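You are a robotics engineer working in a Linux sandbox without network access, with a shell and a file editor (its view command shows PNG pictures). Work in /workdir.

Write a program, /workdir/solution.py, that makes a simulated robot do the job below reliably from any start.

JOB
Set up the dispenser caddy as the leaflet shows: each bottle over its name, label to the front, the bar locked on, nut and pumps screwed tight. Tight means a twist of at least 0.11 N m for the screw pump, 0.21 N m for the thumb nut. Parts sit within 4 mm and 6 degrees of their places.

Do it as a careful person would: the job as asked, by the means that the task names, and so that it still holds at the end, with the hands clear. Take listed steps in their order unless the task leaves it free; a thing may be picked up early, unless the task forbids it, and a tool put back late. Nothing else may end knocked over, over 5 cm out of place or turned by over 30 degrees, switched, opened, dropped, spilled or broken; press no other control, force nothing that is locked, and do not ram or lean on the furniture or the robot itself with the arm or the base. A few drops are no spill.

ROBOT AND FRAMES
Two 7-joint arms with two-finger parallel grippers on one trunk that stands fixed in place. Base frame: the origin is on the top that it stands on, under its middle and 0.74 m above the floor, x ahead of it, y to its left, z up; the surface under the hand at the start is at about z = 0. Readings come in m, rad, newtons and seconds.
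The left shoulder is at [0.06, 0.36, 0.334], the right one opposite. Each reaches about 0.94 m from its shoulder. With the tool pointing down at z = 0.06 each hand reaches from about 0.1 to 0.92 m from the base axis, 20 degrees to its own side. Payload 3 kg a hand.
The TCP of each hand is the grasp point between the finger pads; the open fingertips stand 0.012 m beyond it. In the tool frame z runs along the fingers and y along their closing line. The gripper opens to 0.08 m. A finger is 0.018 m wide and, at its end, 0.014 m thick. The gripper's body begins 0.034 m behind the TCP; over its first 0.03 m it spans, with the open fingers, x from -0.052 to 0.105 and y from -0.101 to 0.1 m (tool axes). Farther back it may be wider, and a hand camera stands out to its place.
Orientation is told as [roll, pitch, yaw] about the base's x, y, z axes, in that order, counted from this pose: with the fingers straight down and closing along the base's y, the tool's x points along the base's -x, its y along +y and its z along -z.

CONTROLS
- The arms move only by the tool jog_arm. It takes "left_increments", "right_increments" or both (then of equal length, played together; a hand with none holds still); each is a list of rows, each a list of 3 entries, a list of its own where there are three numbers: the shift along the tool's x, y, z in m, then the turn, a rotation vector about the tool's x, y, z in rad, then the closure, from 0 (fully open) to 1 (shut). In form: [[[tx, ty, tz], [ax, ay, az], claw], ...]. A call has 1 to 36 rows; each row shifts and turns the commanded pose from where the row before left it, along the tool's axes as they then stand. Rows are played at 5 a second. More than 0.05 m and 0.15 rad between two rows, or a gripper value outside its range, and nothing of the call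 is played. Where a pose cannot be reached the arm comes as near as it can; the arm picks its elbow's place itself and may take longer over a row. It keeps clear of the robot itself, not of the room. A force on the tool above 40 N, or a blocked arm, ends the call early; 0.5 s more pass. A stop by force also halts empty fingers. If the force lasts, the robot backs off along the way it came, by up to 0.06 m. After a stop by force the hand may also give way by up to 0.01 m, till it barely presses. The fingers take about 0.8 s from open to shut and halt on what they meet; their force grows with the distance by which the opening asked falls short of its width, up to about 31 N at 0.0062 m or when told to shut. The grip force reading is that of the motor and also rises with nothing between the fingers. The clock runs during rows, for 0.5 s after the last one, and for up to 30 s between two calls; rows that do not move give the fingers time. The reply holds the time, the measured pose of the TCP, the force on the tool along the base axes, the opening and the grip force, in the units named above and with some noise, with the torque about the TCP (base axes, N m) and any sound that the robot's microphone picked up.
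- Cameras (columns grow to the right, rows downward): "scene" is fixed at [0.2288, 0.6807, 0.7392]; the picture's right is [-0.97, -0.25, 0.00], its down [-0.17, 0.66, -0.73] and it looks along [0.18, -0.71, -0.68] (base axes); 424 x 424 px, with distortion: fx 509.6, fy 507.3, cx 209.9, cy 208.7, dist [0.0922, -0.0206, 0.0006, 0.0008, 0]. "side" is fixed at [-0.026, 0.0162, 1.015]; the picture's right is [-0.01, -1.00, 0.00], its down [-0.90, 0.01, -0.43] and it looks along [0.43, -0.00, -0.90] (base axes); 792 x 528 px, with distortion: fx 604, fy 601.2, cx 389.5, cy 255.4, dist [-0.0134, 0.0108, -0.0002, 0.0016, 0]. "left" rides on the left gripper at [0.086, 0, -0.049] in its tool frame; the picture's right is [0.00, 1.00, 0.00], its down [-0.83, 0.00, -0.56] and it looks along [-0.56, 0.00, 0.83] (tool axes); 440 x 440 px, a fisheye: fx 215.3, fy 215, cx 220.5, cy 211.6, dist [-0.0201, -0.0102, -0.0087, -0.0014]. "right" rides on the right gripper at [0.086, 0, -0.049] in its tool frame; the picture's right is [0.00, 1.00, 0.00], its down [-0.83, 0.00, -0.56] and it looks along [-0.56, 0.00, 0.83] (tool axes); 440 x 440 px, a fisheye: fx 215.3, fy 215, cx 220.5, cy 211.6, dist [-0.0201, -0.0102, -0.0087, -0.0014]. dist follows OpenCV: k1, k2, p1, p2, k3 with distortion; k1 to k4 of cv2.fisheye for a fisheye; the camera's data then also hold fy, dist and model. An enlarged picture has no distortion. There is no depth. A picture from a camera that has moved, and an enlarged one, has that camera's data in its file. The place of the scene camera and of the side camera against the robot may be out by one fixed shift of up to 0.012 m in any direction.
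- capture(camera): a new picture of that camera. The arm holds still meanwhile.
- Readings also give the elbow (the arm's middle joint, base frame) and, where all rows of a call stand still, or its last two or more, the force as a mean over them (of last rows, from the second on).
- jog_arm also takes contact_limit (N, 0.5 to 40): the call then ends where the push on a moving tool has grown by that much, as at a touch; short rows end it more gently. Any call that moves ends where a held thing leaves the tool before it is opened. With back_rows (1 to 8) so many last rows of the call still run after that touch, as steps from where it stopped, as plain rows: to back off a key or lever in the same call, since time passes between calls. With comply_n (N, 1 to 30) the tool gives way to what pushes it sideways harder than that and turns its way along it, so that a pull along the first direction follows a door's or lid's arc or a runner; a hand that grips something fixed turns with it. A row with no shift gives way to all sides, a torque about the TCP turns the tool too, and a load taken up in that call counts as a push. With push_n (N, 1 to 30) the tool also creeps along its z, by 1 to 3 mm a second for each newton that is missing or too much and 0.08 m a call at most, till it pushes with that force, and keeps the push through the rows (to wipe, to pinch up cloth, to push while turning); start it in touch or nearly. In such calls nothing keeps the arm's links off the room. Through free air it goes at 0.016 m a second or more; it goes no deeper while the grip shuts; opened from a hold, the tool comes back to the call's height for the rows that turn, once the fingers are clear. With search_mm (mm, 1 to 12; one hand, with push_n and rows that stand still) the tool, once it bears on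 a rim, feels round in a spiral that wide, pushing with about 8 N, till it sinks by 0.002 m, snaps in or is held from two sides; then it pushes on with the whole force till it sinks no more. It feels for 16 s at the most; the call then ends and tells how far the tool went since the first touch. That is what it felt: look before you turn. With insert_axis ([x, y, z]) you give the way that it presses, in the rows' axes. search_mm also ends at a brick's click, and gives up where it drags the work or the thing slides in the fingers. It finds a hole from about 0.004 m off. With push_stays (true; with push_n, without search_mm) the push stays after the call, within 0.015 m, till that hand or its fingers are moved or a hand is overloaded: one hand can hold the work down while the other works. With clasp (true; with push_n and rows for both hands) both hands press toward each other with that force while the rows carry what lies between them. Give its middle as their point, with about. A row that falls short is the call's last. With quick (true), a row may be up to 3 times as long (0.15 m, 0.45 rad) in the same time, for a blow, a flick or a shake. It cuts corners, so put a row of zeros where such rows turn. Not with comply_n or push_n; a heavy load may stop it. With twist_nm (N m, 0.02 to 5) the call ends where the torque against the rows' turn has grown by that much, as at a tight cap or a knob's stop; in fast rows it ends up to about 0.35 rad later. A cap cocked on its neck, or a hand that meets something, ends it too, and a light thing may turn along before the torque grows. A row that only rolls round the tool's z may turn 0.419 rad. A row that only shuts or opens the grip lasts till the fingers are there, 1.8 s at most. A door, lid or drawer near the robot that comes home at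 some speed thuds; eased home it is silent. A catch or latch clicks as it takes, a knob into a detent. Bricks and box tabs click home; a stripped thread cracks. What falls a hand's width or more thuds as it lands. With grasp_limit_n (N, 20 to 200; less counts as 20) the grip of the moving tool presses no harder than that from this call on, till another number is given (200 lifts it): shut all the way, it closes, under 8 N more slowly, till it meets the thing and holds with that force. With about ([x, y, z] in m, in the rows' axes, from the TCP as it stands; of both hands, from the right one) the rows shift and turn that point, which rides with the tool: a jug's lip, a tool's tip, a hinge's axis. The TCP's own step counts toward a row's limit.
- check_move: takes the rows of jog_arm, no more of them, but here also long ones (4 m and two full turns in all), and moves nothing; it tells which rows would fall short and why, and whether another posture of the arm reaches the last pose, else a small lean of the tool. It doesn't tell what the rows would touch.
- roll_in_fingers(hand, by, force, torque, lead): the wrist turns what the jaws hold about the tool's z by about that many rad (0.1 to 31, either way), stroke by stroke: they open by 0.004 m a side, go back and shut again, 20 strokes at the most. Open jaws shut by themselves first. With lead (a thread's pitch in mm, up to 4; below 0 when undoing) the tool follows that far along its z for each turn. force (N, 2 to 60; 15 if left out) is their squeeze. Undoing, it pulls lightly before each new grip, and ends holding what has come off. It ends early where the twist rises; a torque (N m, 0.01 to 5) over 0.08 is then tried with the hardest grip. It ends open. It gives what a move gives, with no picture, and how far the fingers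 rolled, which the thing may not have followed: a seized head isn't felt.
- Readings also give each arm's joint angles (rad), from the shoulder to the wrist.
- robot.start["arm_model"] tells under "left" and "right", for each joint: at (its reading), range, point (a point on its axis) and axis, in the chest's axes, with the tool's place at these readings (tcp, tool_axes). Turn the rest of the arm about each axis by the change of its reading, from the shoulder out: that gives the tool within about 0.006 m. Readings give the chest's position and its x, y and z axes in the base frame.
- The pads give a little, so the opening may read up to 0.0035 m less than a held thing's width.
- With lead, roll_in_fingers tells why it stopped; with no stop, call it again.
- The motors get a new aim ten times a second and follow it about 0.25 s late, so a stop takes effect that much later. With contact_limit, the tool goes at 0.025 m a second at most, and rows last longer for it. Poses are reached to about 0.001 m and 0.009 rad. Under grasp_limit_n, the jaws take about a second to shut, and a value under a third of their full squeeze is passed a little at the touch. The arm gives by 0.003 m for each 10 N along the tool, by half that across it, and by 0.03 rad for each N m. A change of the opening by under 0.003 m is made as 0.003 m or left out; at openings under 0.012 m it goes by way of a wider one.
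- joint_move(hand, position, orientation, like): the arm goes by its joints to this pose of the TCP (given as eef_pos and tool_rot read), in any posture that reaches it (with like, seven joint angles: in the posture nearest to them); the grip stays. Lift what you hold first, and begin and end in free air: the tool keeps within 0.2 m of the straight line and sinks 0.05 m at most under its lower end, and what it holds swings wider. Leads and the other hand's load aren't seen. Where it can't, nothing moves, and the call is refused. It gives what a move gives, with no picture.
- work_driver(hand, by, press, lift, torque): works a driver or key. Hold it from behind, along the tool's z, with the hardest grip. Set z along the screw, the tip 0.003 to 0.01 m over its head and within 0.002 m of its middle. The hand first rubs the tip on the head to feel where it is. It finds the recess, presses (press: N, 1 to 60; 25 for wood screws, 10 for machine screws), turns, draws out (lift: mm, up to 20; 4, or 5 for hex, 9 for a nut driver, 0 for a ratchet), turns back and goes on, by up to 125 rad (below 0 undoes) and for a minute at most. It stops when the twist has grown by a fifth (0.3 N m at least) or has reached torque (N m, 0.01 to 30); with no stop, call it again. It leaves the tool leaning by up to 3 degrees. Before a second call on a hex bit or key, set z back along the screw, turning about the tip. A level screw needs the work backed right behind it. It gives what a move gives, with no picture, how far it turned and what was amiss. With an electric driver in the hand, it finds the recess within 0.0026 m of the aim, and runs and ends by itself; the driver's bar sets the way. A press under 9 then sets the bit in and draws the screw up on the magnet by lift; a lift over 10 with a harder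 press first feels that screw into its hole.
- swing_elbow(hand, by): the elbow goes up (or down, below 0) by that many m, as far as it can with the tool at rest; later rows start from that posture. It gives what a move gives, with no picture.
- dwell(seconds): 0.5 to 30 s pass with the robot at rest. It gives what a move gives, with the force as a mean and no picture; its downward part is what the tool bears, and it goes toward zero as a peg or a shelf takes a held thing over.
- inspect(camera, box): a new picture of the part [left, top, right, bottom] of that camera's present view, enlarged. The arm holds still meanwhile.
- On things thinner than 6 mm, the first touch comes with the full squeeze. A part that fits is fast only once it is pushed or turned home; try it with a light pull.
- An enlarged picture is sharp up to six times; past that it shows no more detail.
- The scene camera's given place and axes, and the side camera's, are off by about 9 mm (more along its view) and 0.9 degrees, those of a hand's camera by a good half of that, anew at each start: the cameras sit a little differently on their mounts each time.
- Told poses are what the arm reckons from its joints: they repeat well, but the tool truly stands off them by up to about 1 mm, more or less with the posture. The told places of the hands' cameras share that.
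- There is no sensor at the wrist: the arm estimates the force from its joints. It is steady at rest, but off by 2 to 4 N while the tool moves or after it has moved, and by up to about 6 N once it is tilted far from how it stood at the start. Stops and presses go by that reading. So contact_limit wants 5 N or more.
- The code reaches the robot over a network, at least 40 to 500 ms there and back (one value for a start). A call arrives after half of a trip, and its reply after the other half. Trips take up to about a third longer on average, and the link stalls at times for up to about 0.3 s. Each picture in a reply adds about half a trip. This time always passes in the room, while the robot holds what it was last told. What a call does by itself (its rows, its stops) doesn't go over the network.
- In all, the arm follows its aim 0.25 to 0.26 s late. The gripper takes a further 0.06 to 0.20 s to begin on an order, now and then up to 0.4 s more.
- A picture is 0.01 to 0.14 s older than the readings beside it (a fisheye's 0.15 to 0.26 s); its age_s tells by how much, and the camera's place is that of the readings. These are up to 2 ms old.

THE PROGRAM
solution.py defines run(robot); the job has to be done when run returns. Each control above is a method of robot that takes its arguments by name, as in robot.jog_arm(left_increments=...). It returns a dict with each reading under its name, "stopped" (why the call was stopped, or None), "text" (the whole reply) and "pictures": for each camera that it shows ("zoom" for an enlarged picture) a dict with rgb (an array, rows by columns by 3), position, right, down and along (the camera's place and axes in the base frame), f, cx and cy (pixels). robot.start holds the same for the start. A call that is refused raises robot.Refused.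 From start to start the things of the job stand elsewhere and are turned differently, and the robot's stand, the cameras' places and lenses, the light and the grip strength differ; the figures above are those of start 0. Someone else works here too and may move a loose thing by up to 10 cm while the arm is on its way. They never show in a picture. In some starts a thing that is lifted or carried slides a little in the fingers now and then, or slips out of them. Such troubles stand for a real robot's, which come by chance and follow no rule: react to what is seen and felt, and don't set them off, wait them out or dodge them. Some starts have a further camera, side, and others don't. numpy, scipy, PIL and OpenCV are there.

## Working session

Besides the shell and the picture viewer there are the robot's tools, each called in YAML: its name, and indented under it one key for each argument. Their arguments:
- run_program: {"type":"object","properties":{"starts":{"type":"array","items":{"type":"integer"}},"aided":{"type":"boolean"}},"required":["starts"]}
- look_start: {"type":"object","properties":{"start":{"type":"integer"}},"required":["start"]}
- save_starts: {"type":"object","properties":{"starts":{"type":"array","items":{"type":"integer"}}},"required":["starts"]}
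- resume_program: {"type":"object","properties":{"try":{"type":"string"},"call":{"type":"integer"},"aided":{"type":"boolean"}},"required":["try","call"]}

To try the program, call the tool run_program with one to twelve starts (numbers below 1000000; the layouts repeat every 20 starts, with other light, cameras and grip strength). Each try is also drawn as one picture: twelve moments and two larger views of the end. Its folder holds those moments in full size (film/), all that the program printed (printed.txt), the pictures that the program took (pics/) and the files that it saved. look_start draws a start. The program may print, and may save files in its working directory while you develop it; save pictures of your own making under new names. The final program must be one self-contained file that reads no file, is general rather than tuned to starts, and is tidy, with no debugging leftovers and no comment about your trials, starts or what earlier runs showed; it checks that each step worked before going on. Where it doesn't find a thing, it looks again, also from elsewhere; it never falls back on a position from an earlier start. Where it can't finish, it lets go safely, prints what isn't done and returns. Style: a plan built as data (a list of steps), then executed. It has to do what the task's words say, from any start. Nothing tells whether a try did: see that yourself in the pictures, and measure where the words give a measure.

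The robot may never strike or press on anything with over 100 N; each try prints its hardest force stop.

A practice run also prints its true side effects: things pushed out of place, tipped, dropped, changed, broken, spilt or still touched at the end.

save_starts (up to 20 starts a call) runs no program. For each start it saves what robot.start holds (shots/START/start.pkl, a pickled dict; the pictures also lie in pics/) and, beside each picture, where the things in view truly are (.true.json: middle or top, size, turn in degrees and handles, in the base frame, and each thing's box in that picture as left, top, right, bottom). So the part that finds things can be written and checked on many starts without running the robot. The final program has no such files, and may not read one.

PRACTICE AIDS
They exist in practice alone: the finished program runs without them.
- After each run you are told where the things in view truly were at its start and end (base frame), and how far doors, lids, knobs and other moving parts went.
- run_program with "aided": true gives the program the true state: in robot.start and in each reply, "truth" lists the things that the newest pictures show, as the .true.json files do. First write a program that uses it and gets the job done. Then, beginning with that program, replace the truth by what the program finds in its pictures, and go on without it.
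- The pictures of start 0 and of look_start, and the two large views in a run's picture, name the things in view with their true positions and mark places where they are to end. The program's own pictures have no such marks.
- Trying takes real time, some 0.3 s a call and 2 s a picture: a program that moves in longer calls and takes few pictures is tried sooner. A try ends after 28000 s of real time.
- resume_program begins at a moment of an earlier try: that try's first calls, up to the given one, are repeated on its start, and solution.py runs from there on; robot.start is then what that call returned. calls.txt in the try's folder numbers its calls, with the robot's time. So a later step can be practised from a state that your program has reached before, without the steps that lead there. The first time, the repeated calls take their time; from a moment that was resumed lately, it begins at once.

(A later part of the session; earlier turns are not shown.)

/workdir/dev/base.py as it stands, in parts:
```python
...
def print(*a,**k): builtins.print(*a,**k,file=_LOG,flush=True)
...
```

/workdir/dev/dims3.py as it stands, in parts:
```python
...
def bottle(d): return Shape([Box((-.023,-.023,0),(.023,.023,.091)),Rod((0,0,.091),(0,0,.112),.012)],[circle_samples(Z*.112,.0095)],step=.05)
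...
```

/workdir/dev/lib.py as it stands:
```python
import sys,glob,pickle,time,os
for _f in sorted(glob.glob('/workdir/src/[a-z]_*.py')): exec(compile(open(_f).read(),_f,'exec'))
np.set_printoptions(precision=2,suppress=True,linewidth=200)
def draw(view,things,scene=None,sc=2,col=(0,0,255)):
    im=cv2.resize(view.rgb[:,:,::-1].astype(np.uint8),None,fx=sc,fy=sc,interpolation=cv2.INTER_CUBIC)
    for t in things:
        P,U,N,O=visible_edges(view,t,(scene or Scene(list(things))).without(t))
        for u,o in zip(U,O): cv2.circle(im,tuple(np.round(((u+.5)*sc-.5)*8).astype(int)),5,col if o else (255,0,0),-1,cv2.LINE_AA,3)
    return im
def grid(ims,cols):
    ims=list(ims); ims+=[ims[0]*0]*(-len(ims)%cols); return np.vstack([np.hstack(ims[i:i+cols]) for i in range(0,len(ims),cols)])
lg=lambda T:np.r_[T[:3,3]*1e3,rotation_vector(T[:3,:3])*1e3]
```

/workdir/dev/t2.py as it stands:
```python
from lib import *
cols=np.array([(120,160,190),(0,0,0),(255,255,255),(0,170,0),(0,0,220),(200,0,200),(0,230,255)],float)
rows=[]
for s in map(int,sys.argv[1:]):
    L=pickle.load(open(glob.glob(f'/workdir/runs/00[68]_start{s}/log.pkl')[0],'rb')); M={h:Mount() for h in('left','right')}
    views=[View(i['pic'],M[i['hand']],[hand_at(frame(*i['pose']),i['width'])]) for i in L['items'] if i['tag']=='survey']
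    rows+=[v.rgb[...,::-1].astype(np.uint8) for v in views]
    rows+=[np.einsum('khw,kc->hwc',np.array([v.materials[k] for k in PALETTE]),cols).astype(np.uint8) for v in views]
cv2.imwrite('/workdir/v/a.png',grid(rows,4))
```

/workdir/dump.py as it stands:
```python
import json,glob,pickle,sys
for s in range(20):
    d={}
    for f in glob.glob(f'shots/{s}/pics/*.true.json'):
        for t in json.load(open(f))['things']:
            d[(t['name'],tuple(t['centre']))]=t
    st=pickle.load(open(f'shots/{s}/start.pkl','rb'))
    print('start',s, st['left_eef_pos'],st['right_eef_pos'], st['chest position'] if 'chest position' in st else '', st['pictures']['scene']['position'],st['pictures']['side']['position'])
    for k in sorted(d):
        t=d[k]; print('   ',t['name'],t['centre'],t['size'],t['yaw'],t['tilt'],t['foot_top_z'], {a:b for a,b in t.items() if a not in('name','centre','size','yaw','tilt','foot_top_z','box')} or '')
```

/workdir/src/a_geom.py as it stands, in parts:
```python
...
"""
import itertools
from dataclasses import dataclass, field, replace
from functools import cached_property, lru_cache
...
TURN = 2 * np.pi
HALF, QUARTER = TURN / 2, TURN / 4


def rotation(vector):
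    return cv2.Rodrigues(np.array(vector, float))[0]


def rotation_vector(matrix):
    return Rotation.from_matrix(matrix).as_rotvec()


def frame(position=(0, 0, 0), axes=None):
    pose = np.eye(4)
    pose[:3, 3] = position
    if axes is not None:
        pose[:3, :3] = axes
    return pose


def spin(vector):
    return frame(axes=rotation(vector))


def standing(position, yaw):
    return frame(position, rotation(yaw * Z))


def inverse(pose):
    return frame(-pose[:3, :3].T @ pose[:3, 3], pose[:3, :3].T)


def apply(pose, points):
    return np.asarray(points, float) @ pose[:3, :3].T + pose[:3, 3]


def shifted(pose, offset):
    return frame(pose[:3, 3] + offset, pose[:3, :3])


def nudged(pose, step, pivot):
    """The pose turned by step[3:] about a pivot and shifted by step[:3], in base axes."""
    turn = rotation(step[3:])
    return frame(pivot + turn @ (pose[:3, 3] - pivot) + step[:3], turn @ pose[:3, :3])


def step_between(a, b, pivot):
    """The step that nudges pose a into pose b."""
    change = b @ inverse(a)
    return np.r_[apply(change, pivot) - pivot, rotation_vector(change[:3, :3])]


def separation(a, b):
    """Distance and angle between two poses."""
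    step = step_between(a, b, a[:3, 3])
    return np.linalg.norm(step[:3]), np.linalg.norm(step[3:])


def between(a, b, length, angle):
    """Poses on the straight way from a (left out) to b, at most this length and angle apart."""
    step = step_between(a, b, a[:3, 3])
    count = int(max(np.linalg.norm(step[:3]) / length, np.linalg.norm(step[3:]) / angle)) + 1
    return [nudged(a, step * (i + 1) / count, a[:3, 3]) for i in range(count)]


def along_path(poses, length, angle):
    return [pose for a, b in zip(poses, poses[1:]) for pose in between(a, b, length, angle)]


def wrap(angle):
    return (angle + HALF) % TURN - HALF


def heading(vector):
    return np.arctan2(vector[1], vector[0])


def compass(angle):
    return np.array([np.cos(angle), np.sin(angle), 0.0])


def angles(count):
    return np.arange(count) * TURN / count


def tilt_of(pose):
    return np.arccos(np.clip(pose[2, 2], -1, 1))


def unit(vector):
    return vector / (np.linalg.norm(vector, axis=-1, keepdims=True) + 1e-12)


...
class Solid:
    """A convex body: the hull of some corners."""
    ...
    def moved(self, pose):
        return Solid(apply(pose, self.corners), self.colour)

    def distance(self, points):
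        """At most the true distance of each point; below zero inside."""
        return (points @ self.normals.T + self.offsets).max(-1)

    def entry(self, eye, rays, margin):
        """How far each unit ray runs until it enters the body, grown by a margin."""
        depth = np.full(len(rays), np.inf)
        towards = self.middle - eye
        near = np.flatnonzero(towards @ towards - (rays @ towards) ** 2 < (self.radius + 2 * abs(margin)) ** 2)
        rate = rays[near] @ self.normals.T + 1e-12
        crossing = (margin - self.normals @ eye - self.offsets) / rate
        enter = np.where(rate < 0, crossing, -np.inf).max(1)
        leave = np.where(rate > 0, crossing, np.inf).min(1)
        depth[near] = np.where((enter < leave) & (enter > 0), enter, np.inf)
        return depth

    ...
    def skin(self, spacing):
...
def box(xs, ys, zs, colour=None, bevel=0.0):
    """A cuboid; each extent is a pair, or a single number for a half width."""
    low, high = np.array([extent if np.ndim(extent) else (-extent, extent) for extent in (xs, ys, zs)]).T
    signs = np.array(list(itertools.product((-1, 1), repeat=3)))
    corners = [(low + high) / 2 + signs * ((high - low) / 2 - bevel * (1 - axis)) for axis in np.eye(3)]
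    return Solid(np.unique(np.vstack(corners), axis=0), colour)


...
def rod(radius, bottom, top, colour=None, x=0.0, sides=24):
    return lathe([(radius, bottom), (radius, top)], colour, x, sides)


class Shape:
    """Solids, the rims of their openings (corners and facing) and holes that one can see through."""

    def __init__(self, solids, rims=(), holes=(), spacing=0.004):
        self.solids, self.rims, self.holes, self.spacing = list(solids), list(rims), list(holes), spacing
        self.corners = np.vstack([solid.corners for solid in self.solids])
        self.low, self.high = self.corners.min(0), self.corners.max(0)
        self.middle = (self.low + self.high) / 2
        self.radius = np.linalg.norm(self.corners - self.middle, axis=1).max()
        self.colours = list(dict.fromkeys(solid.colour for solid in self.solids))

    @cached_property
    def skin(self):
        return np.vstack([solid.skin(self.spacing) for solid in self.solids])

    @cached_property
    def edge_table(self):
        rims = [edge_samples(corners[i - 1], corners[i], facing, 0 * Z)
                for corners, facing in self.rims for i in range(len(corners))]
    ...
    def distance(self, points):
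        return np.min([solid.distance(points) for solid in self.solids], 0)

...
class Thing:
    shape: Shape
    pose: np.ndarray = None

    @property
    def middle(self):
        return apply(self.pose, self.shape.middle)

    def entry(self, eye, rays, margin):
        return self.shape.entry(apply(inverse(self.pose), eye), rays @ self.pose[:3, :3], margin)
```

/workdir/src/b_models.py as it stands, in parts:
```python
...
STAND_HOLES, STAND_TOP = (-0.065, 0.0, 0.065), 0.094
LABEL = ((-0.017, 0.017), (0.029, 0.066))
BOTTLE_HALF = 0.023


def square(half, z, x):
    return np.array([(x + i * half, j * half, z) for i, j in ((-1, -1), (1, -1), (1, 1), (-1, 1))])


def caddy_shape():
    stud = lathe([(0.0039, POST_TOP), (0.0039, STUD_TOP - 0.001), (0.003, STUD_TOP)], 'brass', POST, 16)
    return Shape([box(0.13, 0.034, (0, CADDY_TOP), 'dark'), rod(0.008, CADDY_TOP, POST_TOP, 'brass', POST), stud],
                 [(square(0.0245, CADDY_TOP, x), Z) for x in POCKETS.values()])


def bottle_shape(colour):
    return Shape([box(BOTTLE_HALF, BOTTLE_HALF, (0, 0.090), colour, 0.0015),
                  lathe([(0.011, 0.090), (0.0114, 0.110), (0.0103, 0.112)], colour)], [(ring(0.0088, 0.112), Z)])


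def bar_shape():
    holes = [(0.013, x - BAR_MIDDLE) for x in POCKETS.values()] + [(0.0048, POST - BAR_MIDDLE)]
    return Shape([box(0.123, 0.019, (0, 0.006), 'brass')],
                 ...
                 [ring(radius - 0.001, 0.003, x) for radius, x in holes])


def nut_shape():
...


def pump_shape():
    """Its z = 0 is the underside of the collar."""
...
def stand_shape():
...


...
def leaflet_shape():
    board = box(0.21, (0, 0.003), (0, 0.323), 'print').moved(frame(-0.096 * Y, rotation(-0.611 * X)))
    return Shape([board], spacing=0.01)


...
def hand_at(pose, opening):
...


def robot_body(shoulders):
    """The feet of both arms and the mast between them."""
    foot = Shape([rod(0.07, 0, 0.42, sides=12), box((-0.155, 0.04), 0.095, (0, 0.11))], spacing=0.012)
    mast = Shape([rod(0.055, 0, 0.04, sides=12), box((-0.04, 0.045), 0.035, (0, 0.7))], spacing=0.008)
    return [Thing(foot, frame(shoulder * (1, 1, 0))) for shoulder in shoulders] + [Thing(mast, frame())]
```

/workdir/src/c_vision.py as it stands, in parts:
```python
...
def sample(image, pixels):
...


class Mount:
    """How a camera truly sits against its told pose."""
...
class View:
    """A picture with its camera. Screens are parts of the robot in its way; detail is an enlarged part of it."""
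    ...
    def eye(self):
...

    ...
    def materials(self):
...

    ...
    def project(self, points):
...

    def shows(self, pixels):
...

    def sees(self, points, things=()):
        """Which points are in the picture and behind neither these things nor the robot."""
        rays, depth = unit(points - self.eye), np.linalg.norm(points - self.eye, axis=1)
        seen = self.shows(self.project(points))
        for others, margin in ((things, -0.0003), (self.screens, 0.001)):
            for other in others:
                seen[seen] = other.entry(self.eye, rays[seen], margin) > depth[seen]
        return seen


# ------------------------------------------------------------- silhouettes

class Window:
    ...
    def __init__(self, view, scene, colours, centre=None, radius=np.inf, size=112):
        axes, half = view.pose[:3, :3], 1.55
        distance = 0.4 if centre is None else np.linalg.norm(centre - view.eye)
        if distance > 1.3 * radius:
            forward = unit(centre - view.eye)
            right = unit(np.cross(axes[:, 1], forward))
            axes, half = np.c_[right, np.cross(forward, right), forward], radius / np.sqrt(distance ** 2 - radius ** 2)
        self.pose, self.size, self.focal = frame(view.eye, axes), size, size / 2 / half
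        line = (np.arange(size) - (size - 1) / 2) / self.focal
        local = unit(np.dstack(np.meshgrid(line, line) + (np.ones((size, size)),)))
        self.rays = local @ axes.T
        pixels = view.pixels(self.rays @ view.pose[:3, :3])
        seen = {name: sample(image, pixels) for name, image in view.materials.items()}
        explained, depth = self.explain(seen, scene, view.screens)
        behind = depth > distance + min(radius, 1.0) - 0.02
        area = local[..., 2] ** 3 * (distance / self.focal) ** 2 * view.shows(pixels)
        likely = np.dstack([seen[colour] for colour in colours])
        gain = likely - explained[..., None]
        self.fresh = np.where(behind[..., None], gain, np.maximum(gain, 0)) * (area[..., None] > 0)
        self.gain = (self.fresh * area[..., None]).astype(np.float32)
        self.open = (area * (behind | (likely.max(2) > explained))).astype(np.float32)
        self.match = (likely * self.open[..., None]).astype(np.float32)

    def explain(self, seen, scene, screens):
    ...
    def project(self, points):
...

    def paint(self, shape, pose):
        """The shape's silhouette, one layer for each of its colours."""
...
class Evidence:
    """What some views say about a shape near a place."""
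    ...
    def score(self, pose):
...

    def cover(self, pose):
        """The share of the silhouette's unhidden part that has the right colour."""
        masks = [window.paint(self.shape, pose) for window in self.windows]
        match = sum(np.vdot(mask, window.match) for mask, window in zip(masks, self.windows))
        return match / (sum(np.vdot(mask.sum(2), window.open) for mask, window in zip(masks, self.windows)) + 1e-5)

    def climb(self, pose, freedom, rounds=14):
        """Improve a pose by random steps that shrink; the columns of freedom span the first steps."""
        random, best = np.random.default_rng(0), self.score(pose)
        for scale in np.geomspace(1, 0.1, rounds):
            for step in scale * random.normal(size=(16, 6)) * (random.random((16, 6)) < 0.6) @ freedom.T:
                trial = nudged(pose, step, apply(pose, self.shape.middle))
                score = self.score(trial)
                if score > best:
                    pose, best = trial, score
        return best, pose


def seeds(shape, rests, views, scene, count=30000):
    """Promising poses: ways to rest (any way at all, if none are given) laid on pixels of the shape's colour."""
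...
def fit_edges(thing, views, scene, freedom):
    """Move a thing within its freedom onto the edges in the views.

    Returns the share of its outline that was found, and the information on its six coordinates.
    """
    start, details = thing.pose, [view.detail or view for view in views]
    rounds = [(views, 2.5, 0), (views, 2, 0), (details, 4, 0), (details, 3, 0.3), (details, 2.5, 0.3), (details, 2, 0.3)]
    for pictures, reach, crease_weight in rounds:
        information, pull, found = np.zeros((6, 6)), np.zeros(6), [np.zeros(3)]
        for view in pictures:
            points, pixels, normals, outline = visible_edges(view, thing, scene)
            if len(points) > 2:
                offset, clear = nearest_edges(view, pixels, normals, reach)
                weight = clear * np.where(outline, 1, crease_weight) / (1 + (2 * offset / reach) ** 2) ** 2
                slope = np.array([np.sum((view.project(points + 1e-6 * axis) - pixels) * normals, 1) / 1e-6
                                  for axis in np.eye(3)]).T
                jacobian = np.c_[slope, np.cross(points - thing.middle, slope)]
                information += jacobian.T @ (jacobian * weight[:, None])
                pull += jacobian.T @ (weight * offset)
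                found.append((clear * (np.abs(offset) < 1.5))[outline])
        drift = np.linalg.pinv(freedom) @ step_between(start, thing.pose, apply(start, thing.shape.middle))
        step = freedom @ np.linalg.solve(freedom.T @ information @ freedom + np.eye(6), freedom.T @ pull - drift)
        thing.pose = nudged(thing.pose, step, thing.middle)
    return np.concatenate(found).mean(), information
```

```bash
cd /workdir && python3 - <<'E'
p='src/a_geom.py'; s=open(p).read()
s=s.replace('''class Shape:
    """Solids, the rims of their openings (corners and facing) and holes that one can see through."""
''','''class Shape:
    """Solids, the rims of their openings (corners and facing, along z) and holes that one can see through."""
''')
s=s.replace('''    def skin(self):
        return np.vstack([solid.skin(self.spacing) for solid in self.solids])
''','''    def skin(self):
        points = np.vstack([solid.skin(self.spacing) for solid in self.solids])
        for corners, facing in self.rims:
            points = points[Solid(np.vstack([corners + 0.001 * facing, corners - 0.01 * facing])).distance(points) > 0]
        return points
''')
s=s.replace('''    def entry(self, eye, rays, margin):
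        return self.shape.entry(apply(inverse(self.pose), eye), rays @ self.pose[:3, :3], margin)
''','''    @property
    def corners(self):
        return apply(self.pose, self.shape.corners)

    def entry(self, eye, rays, margin):
        return self.shape.entry(apply(inverse(self.pose), eye), rays @ self.pose[:3, :3], margin)


def unhidden(eye, points, things, margin=-0.0003):
    rays, depth = unit(points - eye), np.linalg.norm(points - eye, axis=1)
    seen = np.ones(len(points), bool)
    for thing in things:
        seen[seen] = thing.entry(eye, rays[seen], margin) > depth[seen]
    return seen
''')
s=s.replace('''def unit(vector):''','''def turn_onto(a, b):
    """The shortest rotation vector that takes one direction to another."""
    axis = np.cross(a, b)
    return unit(axis) * np.arctan2(np.linalg.norm(axis), a @ b)


def unit(vector):''')
s=s.replace("import itertools\n","import itertools\n").replace("HALF, QUARTER = TURN / 2, TURN / 4\n","HALF, QUARTER = TURN / 2, TURN / 4\nDOWN = np.diag([-1.0, 1.0, -1.0])\n")
open(p,'w').write(s)

p='src/b_models.py'; s=open(p).read()
s=s.replace('''    board = box(0.21, (0, 0.003), (0, 0.323), 'print').moved(frame(-0.096 * Y, rotation(-0.611 * X)))
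    return Shape([board], spacing=0.01)
''','''    outline = ((-0.096, 0), (0.089, 0.265), (0.096, 0))
    return Shape([Solid([(x, y, z) for x in (-0.21, 0.21) for y, z in outline], 'print')], spacing=0.01)
''')
a=s.index('def robot_body')
s=s[:a]+'''def limb(a, b, radius):
    return Thing(Shape([rod(radius, 0, np.linalg.norm(b - a), sides=8)]), frame(a, rotation(turn_onto(Z, b - a))))


def robot_body():
    """The feet of both arms and the mast between them."""
    foot = Shape([rod(0.07, 0, 0.42, sides=12), box((-0.155, 0.04), 0.095, (0, 0.11))], spacing=0.012)
    mast = Shape([rod(0.055, 0, 0.04, sides=12), box((-0.04, 0.045), 0.035, (0, 0.7))], spacing=0.008)
    return [Thing(foot, frame(shoulder * (1, 1, 0))) for shoulder in SHOULDERS.values()] + [Thing(mast, frame())]


@dataclass(eq=False)
class Item(Thing):
    """A thing on the table, with what is known about finding and handling it."""
    name: str = ''
    rests: tuple = (frame(),)   # the poses in which it rests, but for their place and yaw
    twins: tuple = ()           # changes of its pose that are hard to tell from afar
    same: tuple = (frame(),)    # changes of its pose that leave its shape as it is
    spots: tuple = ()           # points at which it can be gripped
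    sides: int = 0              # how many ways round its z the fingers can close on it
    width: float = 0.0          # its width between the fingers
    turned: float = 0.0         # how far it has been screwed on
    tight: bool = False

    @property
    def opening(self):
        return self.width + 0.011


def lying(shape, roll=0.0, slope=0.0):
    """The pose of a shape on the table, its z along -y."""
    pose = spin((QUARTER - slope) * X) @ spin(roll * Z)
    return shifted(pose, -apply(pose, shape.corners)[:, 2].min() * Z)


def overturned(shape):
    return frame(shape.high[2] * Z, rotation(HALF * X))


def make_bottle(name, colour):
    shape = bottle_shape(colour)
    return Item(shape, name=name + ' bottle', rests=(frame(), lying(shape)), same=[spin(a * Z) for a in angles(4)],
                spots=[0.085 * Z, 0.07 * Z], sides=4, width=2 * BOTTLE_HALF)


def make_bar():
    shape = bar_shape()
    return Item(shape, name='bar', rests=(frame(), frame(REST_TOP * Z)), same=(frame(), overturned(shape)),
                twins=[frame(z * Z) @ spin(a * Z) for z in (0, -REST_TOP, REST_TOP) for a in (0, HALF)][1:],
                spots=[np.array([x, 0, z]) for x in (0.006, -0.064, 0.075) for z in (0.004, 0.0135, -0.0075)],
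                sides=2, width=0.038)


def make_nut():
    shape = nut_shape()
    return Item(shape, name='nut', rests=(frame(), overturned(shape), lying(shape)), twins=[overturned(shape)],
                spots=[z * Z for z in (0.0145, 0.0165, 0.012, 0.0075, 0.0045)], sides=12, width=0.03)


def make_pump():
    shape = pump_shape()
    return Item(shape, name='pump', rests=[lying(shape, roll, PUMP_SLOPE) for roll in (-PUMP_ROLL, PUMP_ROLL)],
                spots=[0.016 * Z, 0.01 * Z], sides=12, width=0.0295)


'''
s=s.replace("BOTTLE_HALF = 0.023\n","""BOTTLE_HALF = 0.023
REST_TOP = 0.012
PUMP_ROLL, PUMP_SLOPE = 1.17, 0.0
SHOULDERS = {'left': np.array([0.06, 0.36, 0.334]), 'right': np.array([0.06, -0.36, 0.334])}
CAMERA, CAMERA_SLANT = np.array([0.086, 0, -0.049]), 0.597
""")
open(p,'w').write(s)

p='src/c_vision.py'; s=open(p).read()
a=s.index("        rays, depth = unit(points - self.eye)"); b=s.index("# ------------------------------------------------------------- silhouettes")
s=s[:a]+'''        return (self.shows(self.project(points)) & unhidden(self.eye, points, things)
                & unhidden(self.eye, points, self.screens, 0.001))


'''+s[b:]
a=s.index("    def cover(self, pose):"); b=s.index("    def climb(")
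s=s[:a]+'''    def support(self, pose):
        """From 1 where the silhouette's unhidden part has the right colour to -1 where it is plainly empty."""
        area = sum(np.vdot(window.paint(self.shape, pose).sum(2), window.open) for window in self.windows)
        return self.score(pose) / (area + 5e-5)

'''+s[b:]
s=s.replace("        self.match = (likely * self.open[..., None]).astype(np.float32)\n","")
s=s.replace("details = thing.pose, [view.detail or view for view in views]","details = thing.pose, views + [view.detail for view in views if view.detail]")
open(p,'w').write(s)
E
cat > src/d_find.py <<'E'
# ---------------------------------------------------------- finding things


def freedom(shift, turn, axes=np.eye(3)):
    """How far a thing may be off along and about some axes; a single number counts for all three."""
    return np.kron(np.eye(2), axes) * np.r_[np.ones(3) * shift, np.ones(3) * turn]


RESTING = freedom((0.005, 0.005, 0), (0, 0, 0.15))
LOOSE = freedom(0.005, 0.15)


@dataclass
class Scene:
    """The things that there are, and where the table ends; walls stand at its right and back."""
    members: list
    left: float = 0.85
    right: float = -0.85
    back: float = 0.9

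    @property
    def things(self):
        return [thing for thing in self.members if thing.pose is not None]

    def without(self, *things):
        return replace(self, members=[thing for thing in self.members if thing not in things])

    def on_table(self, points, margin=0.0):
        x, y = points[..., 0], points[..., 1]
        return (x > margin - 0.04) & (x < self.back - margin) & (y > self.right + margin) & (y < self.left - margin)

    def find_table(self, views):
        xs, ys = np.arange(0.2, 0.9, 0.004), np.arange(-0.85, 0.85, 0.004)
        grid = np.stack(np.meshgrid(xs, ys, 0, indexing='ij'), -1)[:, :, 0]
        votes = np.zeros(grid.shape[:2])
        for view in views:
            seen = view.sees(grid.reshape(-1, 3), self.things).reshape(votes.shape)
            votes += seen * (sample(view.materials['table'], view.project(grid)) - 0.55)
        across = np.cumsum(votes[xs < 0.45].sum(0))
        self.right, self.left = ys[across.argmin()], ys[across.argmax()]
        self.back = xs[np.cumsum(np.maximum(votes, -0.2)[:, (ys > self.right) & (ys < self.left)].sum(1)).argmax()]


@dataclass
class Fit:
    pose: np.ndarray = None
    score: float = 0.0
    support: float = -1.0
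    outline: float = 0.0
    information: np.ndarray = None

    @property
    def merit(self):
        return self.score * (0.2 + self.outline)

    @property
    def fair(self):
        return self.support > 0.1 and self.outline > 0.35

    @property
    def good(self):
        return self.support > 0.3 and self.outline > 0.7


def settle(shape, pose, views, scene, play):
    """Fit a shape that is about at a pose: by its edges alone, and by its silhouette first."""
    evidence, fits = Evidence(shape, apply(pose, shape.middle), views, scene), []
    for start in (pose, evidence.climb(pose, play)[1]):
        thing = Thing(shape, start)
        outline, information = fit_edges(thing, views, scene, play)
        fits.append(Fit(thing.pose, evidence.score(thing.pose), evidence.support(thing.pose), outline, information))
    return max(fits, key=lambda fit: fit.support + 2 * fit.outline)


def best_pose(shape, poses, views, scene, play, rounds=14):
    """The pose that the most promising of some poses climb to."""
    evidence, rated, near_by = [], [], 0.01 + 0.3 * shape.radius
    for pose in poses:
        middle = apply(pose, shape.middle)
        near = [item for item in evidence if np.linalg.norm(item.centre - middle) < near_by]
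        if not near and len(evidence) < 8:
            evidence.append(Evidence(shape, middle, views, scene, near_by + 0.025))
            near = evidence[-1:]
        if near:
            rated.append((near[0].score(pose), pose, near[0]))
    for keep, effort in ((14, rounds // 3), (3, rounds)):
        rated = [item.climb(pose, play, effort) + (item,) for _, pose, item in sorted(rated, key=lambda r: -r[0])[:keep]]
    return max(rated, key=lambda r: r[0], default=(0, None))[1]


def locate(item, guesses, views, scene):
    """The best fit of an item: at one of the guesses, resting anywhere or, failing these, in any pose at all."""
    def search(poses, play):
        pose = best_pose(item.shape, poses, views, scene, play)
        poses = [] if pose is None else [pose] + [pose @ twin for twin in item.twins]
        poses = [pose for pose in poses if apply(pose, item.shape.corners)[:, 2].min() > -0.008]
        return [settle(item.shape, pose, views, scene, play) for pose in poses]

    fits = search(guesses, RESTING) + search(seeds(item.shape, item.rests, views, scene), RESTING)
    best = max(fits, key=lambda fit: fit.merit, default=Fit())
    if item.spots:
        fits = [] if best.pose is None else [settle(item.shape, best.pose, views, scene, LOOSE)]
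        if not any(fit.good for fit in [best] + fits):
            fits += search(seeds(item.shape, [], views, scene), LOOSE)
        best = max([best] + fits, key=lambda fit: fit.merit * (1.15 if fit is best else 1))
    return best


def label_faces(bottle):
    """For each face of a bottle: a grid of points where a label would be, and the way that the face looks."""
    grid = np.stack(np.meshgrid(np.arange(*LABEL[0], 0.0004), -BOTTLE_HALF, np.arange(*LABEL[1], 0.0004)), -1)[0]
    return [(apply(bottle.pose @ turn, grid), -(bottle.pose @ turn)[:3, 1]) for turn in bottle.same]


def lettering(face, view, scene):
    """How strongly a face is patterned, or None where the view does not show it well."""
    grid, outward = face
    seen = view.detail.sees(grid[::4, ::4].reshape(-1, 3), scene.things)
    if seen.mean() < 0.97 or outward @ unit(view.eye - grid.mean((0, 1))) < 0.3:
        return None
    patch = np.log(sample(view.detail.rgb.mean(2), view.detail.project(grid)) + 20)
    return np.abs(cv2.GaussianBlur(patch, (0, 0), 2) - cv2.GaussianBlur(patch, (0, 0), 7))[6:-6, 6:-6].mean()


def read_label(bottle, views, scene):
    """Turn a bottle's pose so that its front is the labelled face; returns whether that face is known."""
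    patterns = []
    for face in label_faces(bottle):
        seen = [value for value in (lettering(face, view, scene) for view in views) if value is not None]
        patterns.append(max(seen, default=LETTERED))
    bottle.pose = bottle.pose @ bottle.same[np.argmax(patterns)]
    return max(patterns) > LETTERED or patterns.count(LETTERED) == 1


def calibrate(mount, item, views, scene):
    """Correct a camera's mount until its views agree on where an item stands; returns how far they still differ."""
    def unpack(values):
        return nudged(frame(), values[:6], 0 * Z), nudged(start, np.r_[values[6:8], 0, 0, 0, values[8]], start[:3, 3])

    def misfits(values):
        error, pose = unpack(values)
        return [step_between(pose, told @ error @ seen, apply(pose, item.shape.middle)) for told, seen, _ in sightings]

    def residuals(values):
        weighted = [weight @ misfit for (_, _, weight), misfit in zip(sightings, misfits(values))]
        return np.concatenate(weighted + [values[:6] / np.repeat((0.005, 0.01), 3)])

    for play in (RESTING, freedom(0.003, 0.02), freedom(0.002, 0.02)):
        start, sightings = item.pose, []
        for view in views:
            fit = settle(item.shape, start, [view], scene, play)
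            doubt = 4 * np.linalg.inv(fit.information + np.eye(6)) + np.diag(np.repeat((0.0005, 0.003), 3) ** 2)
            if play is RESTING:
                doubt += np.diag(np.repeat((0.002, 0.03), 3) ** 2)
            sightings.append((view.told, inverse(view.pose) @ fit.pose, np.linalg.inv(np.linalg.cholesky(doubt))))
        values = least_squares(residuals, np.zeros(9), x_scale=0.01, loss='soft_l1').x
        mount.error, item.pose = unpack(values)
    return max(np.linalg.norm(misfit[:3]) for misfit in misfits(values))


E
sed -i 's/^LABEL = .*/LABEL, LETTERED = ((-0.017, 0.017), (0.029, 0.066)), 0.012/' src/b_models.py
cat > src/e_arm.py <<'E'
# ------------------------------------------------------------------- arms

BRISK, CARRYING, SLOW, GENTLE = (0.045, 0.14), (0.025, 0.1), (0.005, 0.05), (0.001, 0.02)
FULL_OPENING = 0.08
PARKING = {'left': (0.32, 0.58, 0.45), 'right': (0.36, -0.38, 0.48)}


class Trouble(Exception):
    """Something did not go as it should."""


class Room:
    """What a moving arm has to keep clear of."""

    def __init__(self, scene):
        self.scene = scene
        self.points = np.vstack([apply(thing.pose, thing.shape.skin) for thing in scene.things])

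    def gap(self, thing):
        """How far a thing is from other things and the walls, up to 0.04."""
        local = apply(inverse(thing.pose), self.points[np.abs(self.points - thing.middle).max(1) < thing.shape.radius + 0.04])
        near = local[((local > thing.shape.low - 0.04) & (local < thing.shape.high + 0.04)).all(1)]
        return min(thing.shape.distance(near).min(initial=0.04), self.wall_gap(thing.corners))

    def wall_gap(self, points):
        return min(points[:, 1].min() - self.scene.right, self.scene.back - points[:, 0].max())

    def arm_gap(self, arm, pose):
        wrist, elbow = arm.joints(pose)
        offsets, along = self.points[self.points[:, 2] > wrist[2] - 0.1] - wrist, elbow - wrist
        offsets -= np.clip(offsets @ along / (along @ along), 0, 0.7)[:, None] * along
        return min(np.linalg.norm(offsets, axis=1).min(initial=1), wrist[2], self.wall_gap(wrist[None])) - 0.07

    def clearance(self, arm, poses, opening, load=None):
        """The least gap on a way of the hand; a load is a thing with its pose in the tool's frame."""
        least = 0.04
        for pose in poses:
            hand = hand_at(pose, opening)
            least = min(least, self.gap(hand), self.arm_gap(arm, pose), 4 * hand.corners[:, 2].min())
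            if load:
                carried = Thing(load.shape, pose @ load.pose)
                least = min(least, self.gap(carried), carried.corners[:, 2].min())
            if least < 0:
                break
        return least


class Rig:
    """The robot with its newest readings."""

    def __init__(self, robot):
        self.robot, self.readings = robot, dict(robot.start)
        self.arms = {side: Arm(self, side) for side in SHOULDERS}

    def call(self, control, **arguments):
        try:
            reply = getattr(self.robot, control)(**arguments)
        except self.robot.Refused as refusal:
            raise Trouble(f'{control} was refused: {refusal}') from refusal
        self.readings.update(reply)
        return reply


class Arm:
    def __init__(self, rig, side):
        self.rig, self.side, self.shoulder, self.mount = rig, side, SHOULDERS[side], Mount()
        self.closure = float(np.clip(1 - self.opening / FULL_OPENING, 0, 1))
        self.held = self.grasp = None

    def reading(self, name):
        return np.array(self.rig.readings[f'{self.side}_{name}'], float)

    @property
    def pose(self):
        return frame(self.reading('eef_pos'), Rotation.from_euler('xyz', self.reading('tool_rot')).as_matrix() @ DOWN)

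    @property
    def opening(self):
        return float(self.reading('gripper_width'))

    @property
    def load(self):
        return self.held and Thing(self.held.shape, inverse(self.grasp))

    def polar(self, pose):
        """Bearing from the shoulder, radius, height, and the tool's twist and swing against that bearing."""
        offset = pose[:3, 3] - self.shoulder
        axes = rotation(-heading(offset) * Z) @ pose[:3, :3] @ DOWN
        swing = turn_onto(Z, axes[:, 2])
        twist = wrap(heading(rotation(-swing) @ axes[:, 0]) - 0.78) + 0.78
        return np.r_[heading(offset), np.hypot(*offset[:2]), offset[2], twist, swing[:2]]

    def arc(self, a, b):
        """Poses from a (left out) to b that go round the shoulder and keep the wrist within its range."""
        a, b, poses = self.polar(a), self.polar(b), []
        sweep = max(abs(b[0] - a[0]) / 0.35, abs(b[3] - a[3]) / 0.8, np.linalg.norm(b[4:] - a[4:]) / 0.3)
        count = min(int(sweep) + 1, 6)
        for share in (np.arange(count) + 1) / count:
            bearing, radius, height, twist, *swing = a + share * (b - a)
            radius += max(0.34 - radius, 0) * np.sin(share * HALF)
            axes = rotation(bearing * Z) @ rotation(swing + [0]) @ rotation(twist * Z) @ DOWN
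            poses.append(frame(self.shoulder + radius * compass(bearing) + height * Z, axes))
        return poses

    def joints(self, pose, elbow=None):
        """About where the wrist and the elbow are at a pose."""
        axis = pose[:3, 2]
        flange = pose[:3, 3] - 0.2104 * axis
        outward = compass(heading(flange - self.shoulder)) + 0.3 * Z if elbow is None else flange - elbow
        wrist = flange - 0.088 * unit(outward - (outward @ axis) * axis)
        span, direction = np.linalg.norm(wrist - self.shoulder), unit(wrist - self.shoulder)
        along = (span ** 2 + 0.3266 ** 2 - 0.3928 ** 2) / (2 * span)
        rise = np.sqrt(max(0.3266 ** 2 - along ** 2, 0)) * unit(Z - direction[2] * direction)
        return wrist, self.shoulder + along * direction + rise

    def strain(self, pose):
        """How awkward a pose is for this arm; infinite where it is out of reach."""
        wrist, twist, lean = self.joints(pose)[0], abs(self.polar(pose)[3] - 0.78), HALF - tilt_of(pose)
        span, apart = (np.linalg.norm(wrist - self.shoulder * (1, sign, 1)) for sign in (1, -1))
        if twist > 2.6 or lean > 1.05 or not 0.18 < span < 0.715:
            return np.inf
        excess = (twist - 1.9) / 0.6, (0.31 - span) / 0.06, (span - 0.6) / 0.08, (0.38 - apart) / 0.1
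        return sum(max(value, 0) ** 2 for value in excess) + 2 * lean ** 2 + 0.5 * span

    def body(self):
        elbow = self.reading('elbow')
        wrist = self.joints(self.pose, elbow)[0]
        return [hand_at(self.pose, self.opening), limb(self.shoulder, elbow, 0.085), limb(elbow, wrist, 0.075)]

    def route(self, start, goal, room, opening, load=None):
        """The lowest clear way up, across and down again, or None."""
        for height in (0, 0.06, 0.1, 0.14, 0.17, 0.2, 0.23, 0.27, 0.31, 0.36, 0.43):
            up, over = (shifted(pose, max(height - pose[2, 3], 0) * Z) for pose in (start, goal))
            across = self.arc(up, over)
            if room.clearance(self, along_path([up] + across, 0.03, 0.25), opening, load) > 0.02:
                upright = between(start, up, 0.02, 1) + between(over, goal, 0.02, 1)
                return [up, up] + across + [over, goal] if room.clearance(self, upright, opening) > 0.003 else None
        return None

    def rows(self, poses):
        steps = [inverse(a) @ b for a, b in zip([self.pose] + poses, poses)]
        rows = [[step[:3, 3].round(6).tolist(), rotation_vector(step[:3, :3]).round(6).tolist(), self.closure]
                for step in steps]
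        return {f'{self.side}_increments': rows}

    def reaches(self, path):
        path = [b for a, b in zip([self.pose] + path, path) if max(separation(a, b)) > 1e-4]
        return not path or 'every row is in reach' in self.rig.call('check_move', **self.rows(path[:36]))['text']

    def move(self, path, pace, **limits):
        """Follow a path; returns why the robot stopped on the way, or None."""
        setbacks = 0
        while path:
            poses = along_path([self.pose] + path, *pace)
            now, path = poses[:36], poses[36:]
            stopped = self.rig.call('jog_arm', **self.rows(now), **limits)['stopped']
            self.follow_load()
            if stopped:
                return stopped
            misses = [np.dot(separation(self.pose, pose), (1, 0.15)) for pose in now]
            if misses[-1] > 0.012:
                setbacks, path = setbacks + 1, now[np.argmin(misses):] + path
                if setbacks > 3:
                    raise Trouble(f'the {self.side} arm cannot get there')
        return None

    def go(self, path, pace=None, **limits):
        stopped = self.move(path, pace or (CARRYING if self.held else BRISK), **limits)
        if stopped:
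            raise Trouble(f'the {self.side} arm was stopped: {stopped}')

    def trim(self, pose):
        """Take up what the last move has left over."""
        for _ in range(2):
            if np.dot(separation(self.pose, pose), (1, 0.08)) > 0.0006:
                self.go([pose, pose], SLOW)

    def follow_load(self):
        if self.held:
            item, item.pose = self.held, self.pose @ inverse(self.grasp)
            if abs(self.opening - item.width) > 0.006:
                if self.opening < 0.003:
                    self.held = item.pose = None
                raise Trouble(f'the {item.name} is not held as it should be')

    def grip(self, opening, force=200):
        self.closure = float(1 - opening / FULL_OPENING)
        self.rig.call('jog_arm', **self.rows([self.pose]), grasp_limit_n=force)
        self.rig.call('dwell', seconds=0.6)

    def look(self, points=None):
        """A view of the hand's camera, with the part around some points enlarged."""
        self.rig.call('dwell', seconds=0.6)
        self.follow_load()
        picture = self.rig.call('capture', camera=self.side)['pictures'][self.side]
        view = View(picture, self.mount, [thing for arm in self.rig.arms.values() for thing in arm.body()])
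        if points is not None:
            pixels = np.clip(view.project(points), 0, view.size)
            half = int(np.clip(np.ptp(pixels, axis=0).max() / 2 + 12, 37, 150))
            centre = np.clip((pixels.min(0) + pixels.max(0)) / 2, half, view.size - half).astype(int)
            zoom = self.rig.call('inspect', camera=self.side, box=np.r_[centre - half, centre + half].tolist())
            view.detail = View(zoom['pictures']['zoom'], self.mount, view.screens)
        return view


E
cat > dev/t1.py <<'E'
from lib import *
MT=pickle.load(open('mounts.pkl','rb'))
for s in map(int,sys.argv[1:]):
    L=pickle.load(open(glob.glob(f'/workdir/runs/00[68]_start{s}/log.pkl')[0],'rb')); M={h:Mount() for h in('left','right')}
    views=[View(i['pic'],M[i['hand']],[hand_at(frame(*i['pose']),i['width'])]) for i in L['items'] if i['tag']=='survey']
    K=[('leaflet',Item(leaflet_shape())),('dispenser caddy',Item(caddy_shape(),twins=[spin(HALF*Z)])),('pump stand',Item(stand_shape()))]+[(n+' bottle',make_bottle(n,c)) for n,c in (('shampoo','brown'),('conditioner','green'),('body wash','white'))]+[('locking bar',make_bar())]+[('screw pump',make_pump()) for i in range(3)]+[('thumb nut',make_nut())]
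    sc=Scene(robot_body()+[k[1] for k in K]); sc.find_table(views); print('start',s,'walls',round(sc.left,3),round(sc.right,3),round(sc.back,3))
    for name,t in K:
        if name=='pump stand':
            for h in M: M[h].error=MT[s][h]
        t0=time.time(); G=[]
        if 'screw' in name: G=[K[2][1].pose@standing((x,0,STAND_TOP),a) for x in STAND_HOLES for a in angles(8)]
        f=locate(t,G,views,sc.without(t)); t.pose=f.pose
        if f.pose is None: print(name,'none'); continue
        if name=='leaflet': sc.find_table(views); print('   ',sc.back)
        tt=min([x for x in L['start']['truth'] if x['name']==name],key=lambda x:np.linalg.norm(x['centre']-t.middle),default=None)
        print(f'  {name:18s} {f.score*1e4:6.1f} {f.support:.2f} {f.outline:.2f}',(t.middle-tt['centre'])*1e3 if tt else '', round(np.degrees(wrap(heading(t.pose[:3,0])-np.radians(tt['yaw']))),1) if tt else '',np.degrees(tilt_of(t.pose)).round(),f'{time.time()-t0:.1f}', t.pose[2] if 'screw' in name else '')
    cv2.imwrite(f'/workdir/v/s{s}.png',grid([draw(v,sc.things,sc) for v in views[:2]],2))
E
cd dev; export OMP_NUM_THREADS=1 OPENBLAS_NUM_THREADS=1; (python3 t1.py 2 0 17 > /tmp/a.txt 2>&1 & python3 t1.py 14 10 19 > /tmp/b.txt 2>&1; wait); cat /tmp/a.txt /tmp/b.txt
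```

```text
start 2 walls 0.698 -0.602 0.804
    0.8280000000000005
  leaflet            1128.6 0.71 0.65 [-2.78  0.09 -0.5 ] -0.1 0.0 2.7 
  dispenser caddy     250.9 0.42 0.84 [ 5.98 -4.53  0.  ] -0.4 0.0 3.1 
  pump stand          448.4 0.76 0.84 [-1.27 -0.09  0.  ] -0.9 0.0 2.3 
  shampoo bottle       80.7 0.57 0.78 [-0.37 -1.02  0.  ] -87.8 0.0 1.9 
  conditioner bottle   91.0 0.58 0.74 [ 0.2  -0.99  0.  ] -98.1 0.0 1.9 
  body wash bottle      5.7 0.69 0.45 [ 259.23 -352.38   24.  ] -42.6 156.0 3.9 
  locking bar         201.7 0.69 0.94 [-1.17 -1.12  0.  ] 0.1 0.0 3.6 
  screw pump           31.3 0.88 0.58 [  8.53 -11.28  -0.5 ] 101.1 0.0 6.0 [0.   0.   1.   0.09]
  screw pump           22.4 0.75 0.65 [ 0.06 -0.69 -0.5 ] -6.0 0.0 6.4 [0.   0.   1.   0.09]
  screw pump           10.9 0.23 0.84 [-2.62  0.32  0.44] 0.6 90.0 6.6 [0.92 0.39 0.   0.02]
  thumb nut            12.3 0.44 0.77 [-2.6  -2.42  3.8 ] -133.6 90.0 2.4 
start 0 walls 0.694 -0.602 0.776
    0.8240000000000005
  leaflet            1172.9 0.70 0.70 [-3.88 -0.35 -0.5 ] -1.0 0.0 2.4 
  dispenser caddy     311.4 0.52 0.71 [-0.13  1.35  0.  ] 0.7 0.0 3.0 
  pump stand          482.5 0.80 0.89 [-1.02 -2.37  0.  ] 0.1 0.0 2.1 
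  shampoo bottle       52.7 0.31 0.72 [ 0.32 -1.07  0.  ] 86.8 0.0 1.8 
  conditioner bottle   74.0 0.44 0.84 [-0.65 -0.43  0.  ] 95.1 0.0 2.0 
  body wash bottle     48.0 0.28 0.80 [-0.42 -1.68 -0.  ] 93.2 0.0 4.1 
  locking bar         265.8 0.92 0.96 [-0.13 -1.41  0.  ] 0.4 0.0 3.6 
  screw pump           26.5 0.82 0.77 [-0.24 -2.01 -0.5 ] -3.0 0.0 3.6 [0.   0.   1.   0.09]
  screw pump           24.9 0.73 0.89 [-0.69 -2.85  3.17] 0.6 90.0 3.5 [0.85 0.52 0.01 0.03]
  screw pump           10.5 0.33 0.76 [ -4.51 -17.15  -5.89] -0.5 90.0 3.8 [-0.77  0.63 -0.    0.01]
  thumb nut            23.6 0.72 0.93 [-0.21 -1.97 -0.5 ] -140.7 0.0 2.4 
start 17 walls 0.782 -0.566 0.828
    0.8280000000000005
  leaflet            1207.4 0.73 0.54 [ 7.83  4.67 -0.5 ] -179.9 0.0 2.4 
  dispenser caddy     283.1 0.48 0.66 [ 6.97 -0.34  0.  ] -0.6 0.0 2.8 
  pump stand          407.6 0.68 0.51 [-1.1  -1.58  0.  ] 2.2 0.0 2.3 
  shampoo bottle       65.1 0.51 0.83 [-2.79  8.86  7.87] -90.4 9.0 2.0 
  conditioner bottle  101.3 0.61 0.76 [-2.05  6.96  0.  ] 79.9 0.0 1.9 
  body wash bottle     27.9 0.58 0.59 [ 154.25 -279.24   15.28] -114.6 67.0 4.7 
  locking bar         233.6 0.81 0.73 [-0.98  3.23  0.  ] 0.6 0.0 4.5 
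  screw pump           30.6 0.81 0.65 [ -2.7   -3.16 -10.02] 0.2 4.0 6.4 [0.08 0.01 1.   0.08]
  screw pump           25.0 0.74 0.60 [ 0.46 -1.5  -0.5 ] 0.5 0.0 6.0 [0.   0.   1.   0.09]
  screw pump           16.3 0.45 0.84 [ 0.06 -2.17  0.44] -0.2 90.0 3.5 [0.92 0.39 0.   0.02]
  thumb nut            18.8 0.60 0.79 [-7.57  4.93 -6.21] 121.5 39.0 4.3 
start 14 walls 0.706 -0.594 0.784
    0.8280000000000005
  leaflet            1264.5 0.75 0.86 [-4.21  0.23 -0.5 ] 0.2 0.0 2.5 
  dispenser caddy     298.3 0.51 0.86 [-1.68 -0.3   0.  ] 0.3 0.0 3.0 
  pump stand          447.2 0.77 0.86 [-2.35  2.29 -0.  ] 0.4 0.0 2.3 
  shampoo bottle      116.3 0.72 0.81 [-3.95  1.28  0.  ] 90.2 0.0 1.9 
  conditioner bottle  101.1 0.59 0.82 [-4.36  0.22 -0.  ] -86.7 0.0 1.9 
  body wash bottle     51.4 0.39 0.53 [21.74  7.7  12.02] 156.7 63.0 4.0 
  locking bar         236.1 0.82 0.96 [-4.03  0.53  0.  ] -0.3 0.0 4.3 
  screw pump           29.0 0.87 0.64 [11.74 -5.44 -0.5 ] 121.3 0.0 5.9 [0.   0.   1.   0.09]
  screw pump           21.9 0.78 0.66 [-1.55  2.16 -1.58] -2.5 3.0 6.4 [-0.01 -0.06  1.    0.09]
  screw pump           10.2 0.41 0.80 [ 3.86 44.1  -1.56] -69.1 90.0 3.7 [0.92 0.39 0.   0.02]
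  thumb nut            19.5 0.59 0.88 [-2.35  0.86 -0.5 ] 115.5 0.0 2.3 
start 10 walls 0.806 -0.502 0.828
    0.8280000000000005
  leaflet            1386.1 0.70 0.80 [ 4.02  1.6  -0.5 ] 0.6 0.0 2.4 
  dispenser caddy     323.8 0.52 0.85 [ 2.93 -0.07  0.  ] 0.3 0.0 2.6 
  pump stand          515.3 0.76 0.86 [-2.25 -0.77 -0.  ] 180.0 0.0 2.1 
  shampoo bottle        3.2 0.12 0.38 [  95.96 -694.84  -34.23] -79.7 114.0 3.6 
  conditioner bottle   72.7 0.52 0.83 [-4.68  0.18 -0.  ] 4.4 0.0 1.9 
  body wash bottle     16.3 0.86 0.60 [ 111.65 -222.5   -33.  ] -2.5 90.0 4.6 
  locking bar         251.2 0.89 0.98 [-4.17 -1.3   0.  ] -0.0 0.0 4.6 
  screw pump           34.2 0.83 0.72 [12.07 -5.8  -0.5 ] 116.6 0.0 3.4 [0.   0.   1.   0.09]
  screw pump           30.1 0.77 0.76 [-1.8   0.37 -0.5 ] -0.2 0.0 3.5 [0.   0.   1.   0.09]
  screw pump           18.6 0.35 0.83 [-3.34  0.14  0.44] 0.2 90.0 3.7 [0.92 0.39 0.   0.02]
  thumb nut            19.0 0.62 0.75 [-2.95  2.02  3.8 ] 67.4 90.0 2.2 
start 19 walls 0.674 -0.642 0.804
    0.8240000000000005
  leaflet            1555.6 0.79 0.53 [ 3.54  8.42 -0.5 ] -2.0 0.0 2.3 
  dispenser caddy     306.9 0.51 0.72 [ 3.99 10.89 -0.  ] -0.9 0.0 2.9 
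  pump stand          438.7 0.76 0.67 [ 0.13 -1.49  0.  ] -0.2 0.0 2.6 
  shampoo bottle       86.7 0.67 0.73 [2.75 9.55 0.  ] -95.5 0.0 2.0 
  conditioner bottle   99.5 0.55 0.62 [0.82 2.51 0.  ] -90.9 0.0 4.2 
  body wash bottle     32.2 0.17 0.62 [3.28 5.79 0.  ] -171.7 0.0 4.5 
  locking bar         226.9 0.79 0.89 [ 0.57 -0.05  0.  ] 0.0 0.0 3.7 
  screw pump           26.0 0.88 0.69 [18.83 -4.62 -0.5 ] 146.9 0.0 6.0 [0.   0.   1.   0.09]
  screw pump           21.0 0.81 0.59 [14.25  8.   -0.5 ] -138.6 0.0 5.9 [0.   0.   1.   0.09]
  screw pump            7.7 0.32 0.71 [ -6.32 -17.5  -12.09] -4.4 86.0 3.5 [-0.77  0.64  0.07  0.01]
  thumb nut            13.6 0.46 0.83 [ 0.05 -0.62  3.8 ] -121.3 90.0 2.1 
```

```bash
cd /workdir && python3 dump.py | grep -A12 -E "^start (2|10|14|19) " | grep -E "start|screw|stand|shampoo|wash"; cd dev; python3 t2.py 10 17; python3 -c "
import cv2
a=[cv2.imread(f'/workdir/v/s{s}.png') for s in (10,14)]
cv2.imwrite('/workdir/v/b.png',cv2.vconcat([x[150:650] for x in a]))"
```

```text
start 2 [0.6186, 0.2673, 0.3763] [0.6084, -0.1953, 0.3706] [-0.0001, 0.0001, 0.334] [0.2031 0.6881 0.7893] [ 0.0509 -0.0151  1.0989]
    body wash bottle [0.332, 0.253, 0.056] [0.046, 0.046, 0.112] -97.0 0 [0.0, 0.112] 
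    pump stand [0.381, -0.213, 0.047] [0.19, 0.09, 0.094] -86.0 0 [0.0, 0.094] 
    screw pump [0.367, -0.148, 0.076] [0.03, 0.048, 0.119] -94.0 0 [0.016, 0.135] 
    screw pump [0.372, -0.213, 0.076] [0.03, 0.048, 0.119] -86.0 0 [0.016, 0.135] 
    screw pump [0.393, -0.402, 0.011] [0.03, 0.048, 0.119] -5.0 90 [-0.012, 0.035] 
    shampoo bottle [0.244, 0.395, 0.056] [0.046, 0.046, 0.112] -9.0 0 [0.0, 0.112] 
start 3 [0.5115, 0.3865, 0.3265] [0.4792, -0.0743, 0.3607] [-0.0, -0.0001, 0.3339] [0.2028 0.7757 0.7573] [-0.1115 -0.0362  1.0623]
start 10 [0.4788, 0.4716, 0.3216] [0.5626, 0.0005, 0.2726] [-0.0002, -0.0001, 0.3339] [0.184  0.8042 0.9121] [-1.5615  2.0849  1.1776]
    body wash bottle [0.408, 0.308, 0.056] [0.046, 0.046, 0.112] -174.0 0 [0.0, 0.112] 
    pump stand [0.348, -0.14, 0.047] [0.19, 0.09, 0.094] -69.0 0 [0.0, 0.094] 
    screw pump [0.317, -0.083, 0.076] [0.03, 0.048, 0.119] -77.0 0 [0.016, 0.135] 
    screw pump [0.34, -0.144, 0.076] [0.03, 0.048, 0.119] -69.0 0 [0.016, 0.135] 
    screw pump [0.388, -0.264, 0.011] [0.03, 0.048, 0.119] 66.0 90 [-0.012, 0.035] 
    shampoo bottle [0.247, 0.591, 0.056] [0.046, 0.046, 0.112] 124.0 0 [0.0, 0.112] 
start 11 [0.5807, 0.2279, 0.371] [0.5223, -0.2523, 0.3102] [-0.0001, 0.0001, 0.3338] [0.3376 0.6896 0.8136] [ 0.0497 -0.02    1.1115]
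start 14 [0.6017, 0.2307, 0.3092] [0.5777, -0.3419, 0.3042] [-0.0001, 0.0001, 0.334] [0.1587 0.9844 0.9192] [ 0.0975 -0.14    1.0695]
    body wash bottle [0.461, 0.234, 0.056] [0.046, 0.046, 0.112] 137.0 0 [0.0, 0.112] 
    pump stand [0.412, -0.276, 0.047] [0.19, 0.09, 0.094] -78.0 0 [0.0, 0.094] 
    screw pump [0.389, -0.214, 0.076] [0.03, 0.048, 0.119] -86.0 0 [0.016, 0.135] 
    screw pump [0.403, -0.277, 0.076] [0.03, 0.048, 0.119] -78.0 0 [0.016, 0.135] 
    screw pump [0.443, -0.376, 0.013] [0.03, 0.048, 0.119] 108.0 90 [-0.006, 0.032] 
    shampoo bottle [0.404, 0.334, 0.056] [0.046, 0.046, 0.112] 159.0 0 [0.0, 0.112] 
start 15 [0.5854, 0.2401, 0.3702] [0.6088, -0.3214, 0.3615] [-0.0001, 0.0001, 0.3341] [0.1921 0.7447 0.6786] [-0.0311  0.1184  1.052 ]
start 19 [0.5561, 0.0645, 0.3273] [0.4777, -0.3396, 0.2871] [-0.0001, -0.0001, 0.3339] [0.4093 0.7677 0.724 ] [-0.0894  0.2017  1.0724]
    body wash bottle [0.393, 0.194, 0.056] [0.046, 0.046, 0.112] -122.0 0 [0.0, 0.112] 
    pump stand [0.353, -0.316, 0.047] [0.19, 0.09, 0.094] -75.0 0 [0.0, 0.094] 
    screw pump [0.327, -0.256, 0.076] [0.03, 0.048, 0.119] -83.0 0 [0.016, 0.135] 
    screw pump [0.344, -0.319, 0.076] [0.03, 0.048, 0.119] -75.0 0 [0.016, 0.135] 
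    screw pump [0.371, -0.416, 0.011] [0.03, 0.048, 0.119] 63.0 90 [-0.012, 0.035] 
    shampoo bottle [0.265, 0.422, 0.056] [0.046, 0.046, 0.112] 102.0 0 [0.0, 0.112] 
```

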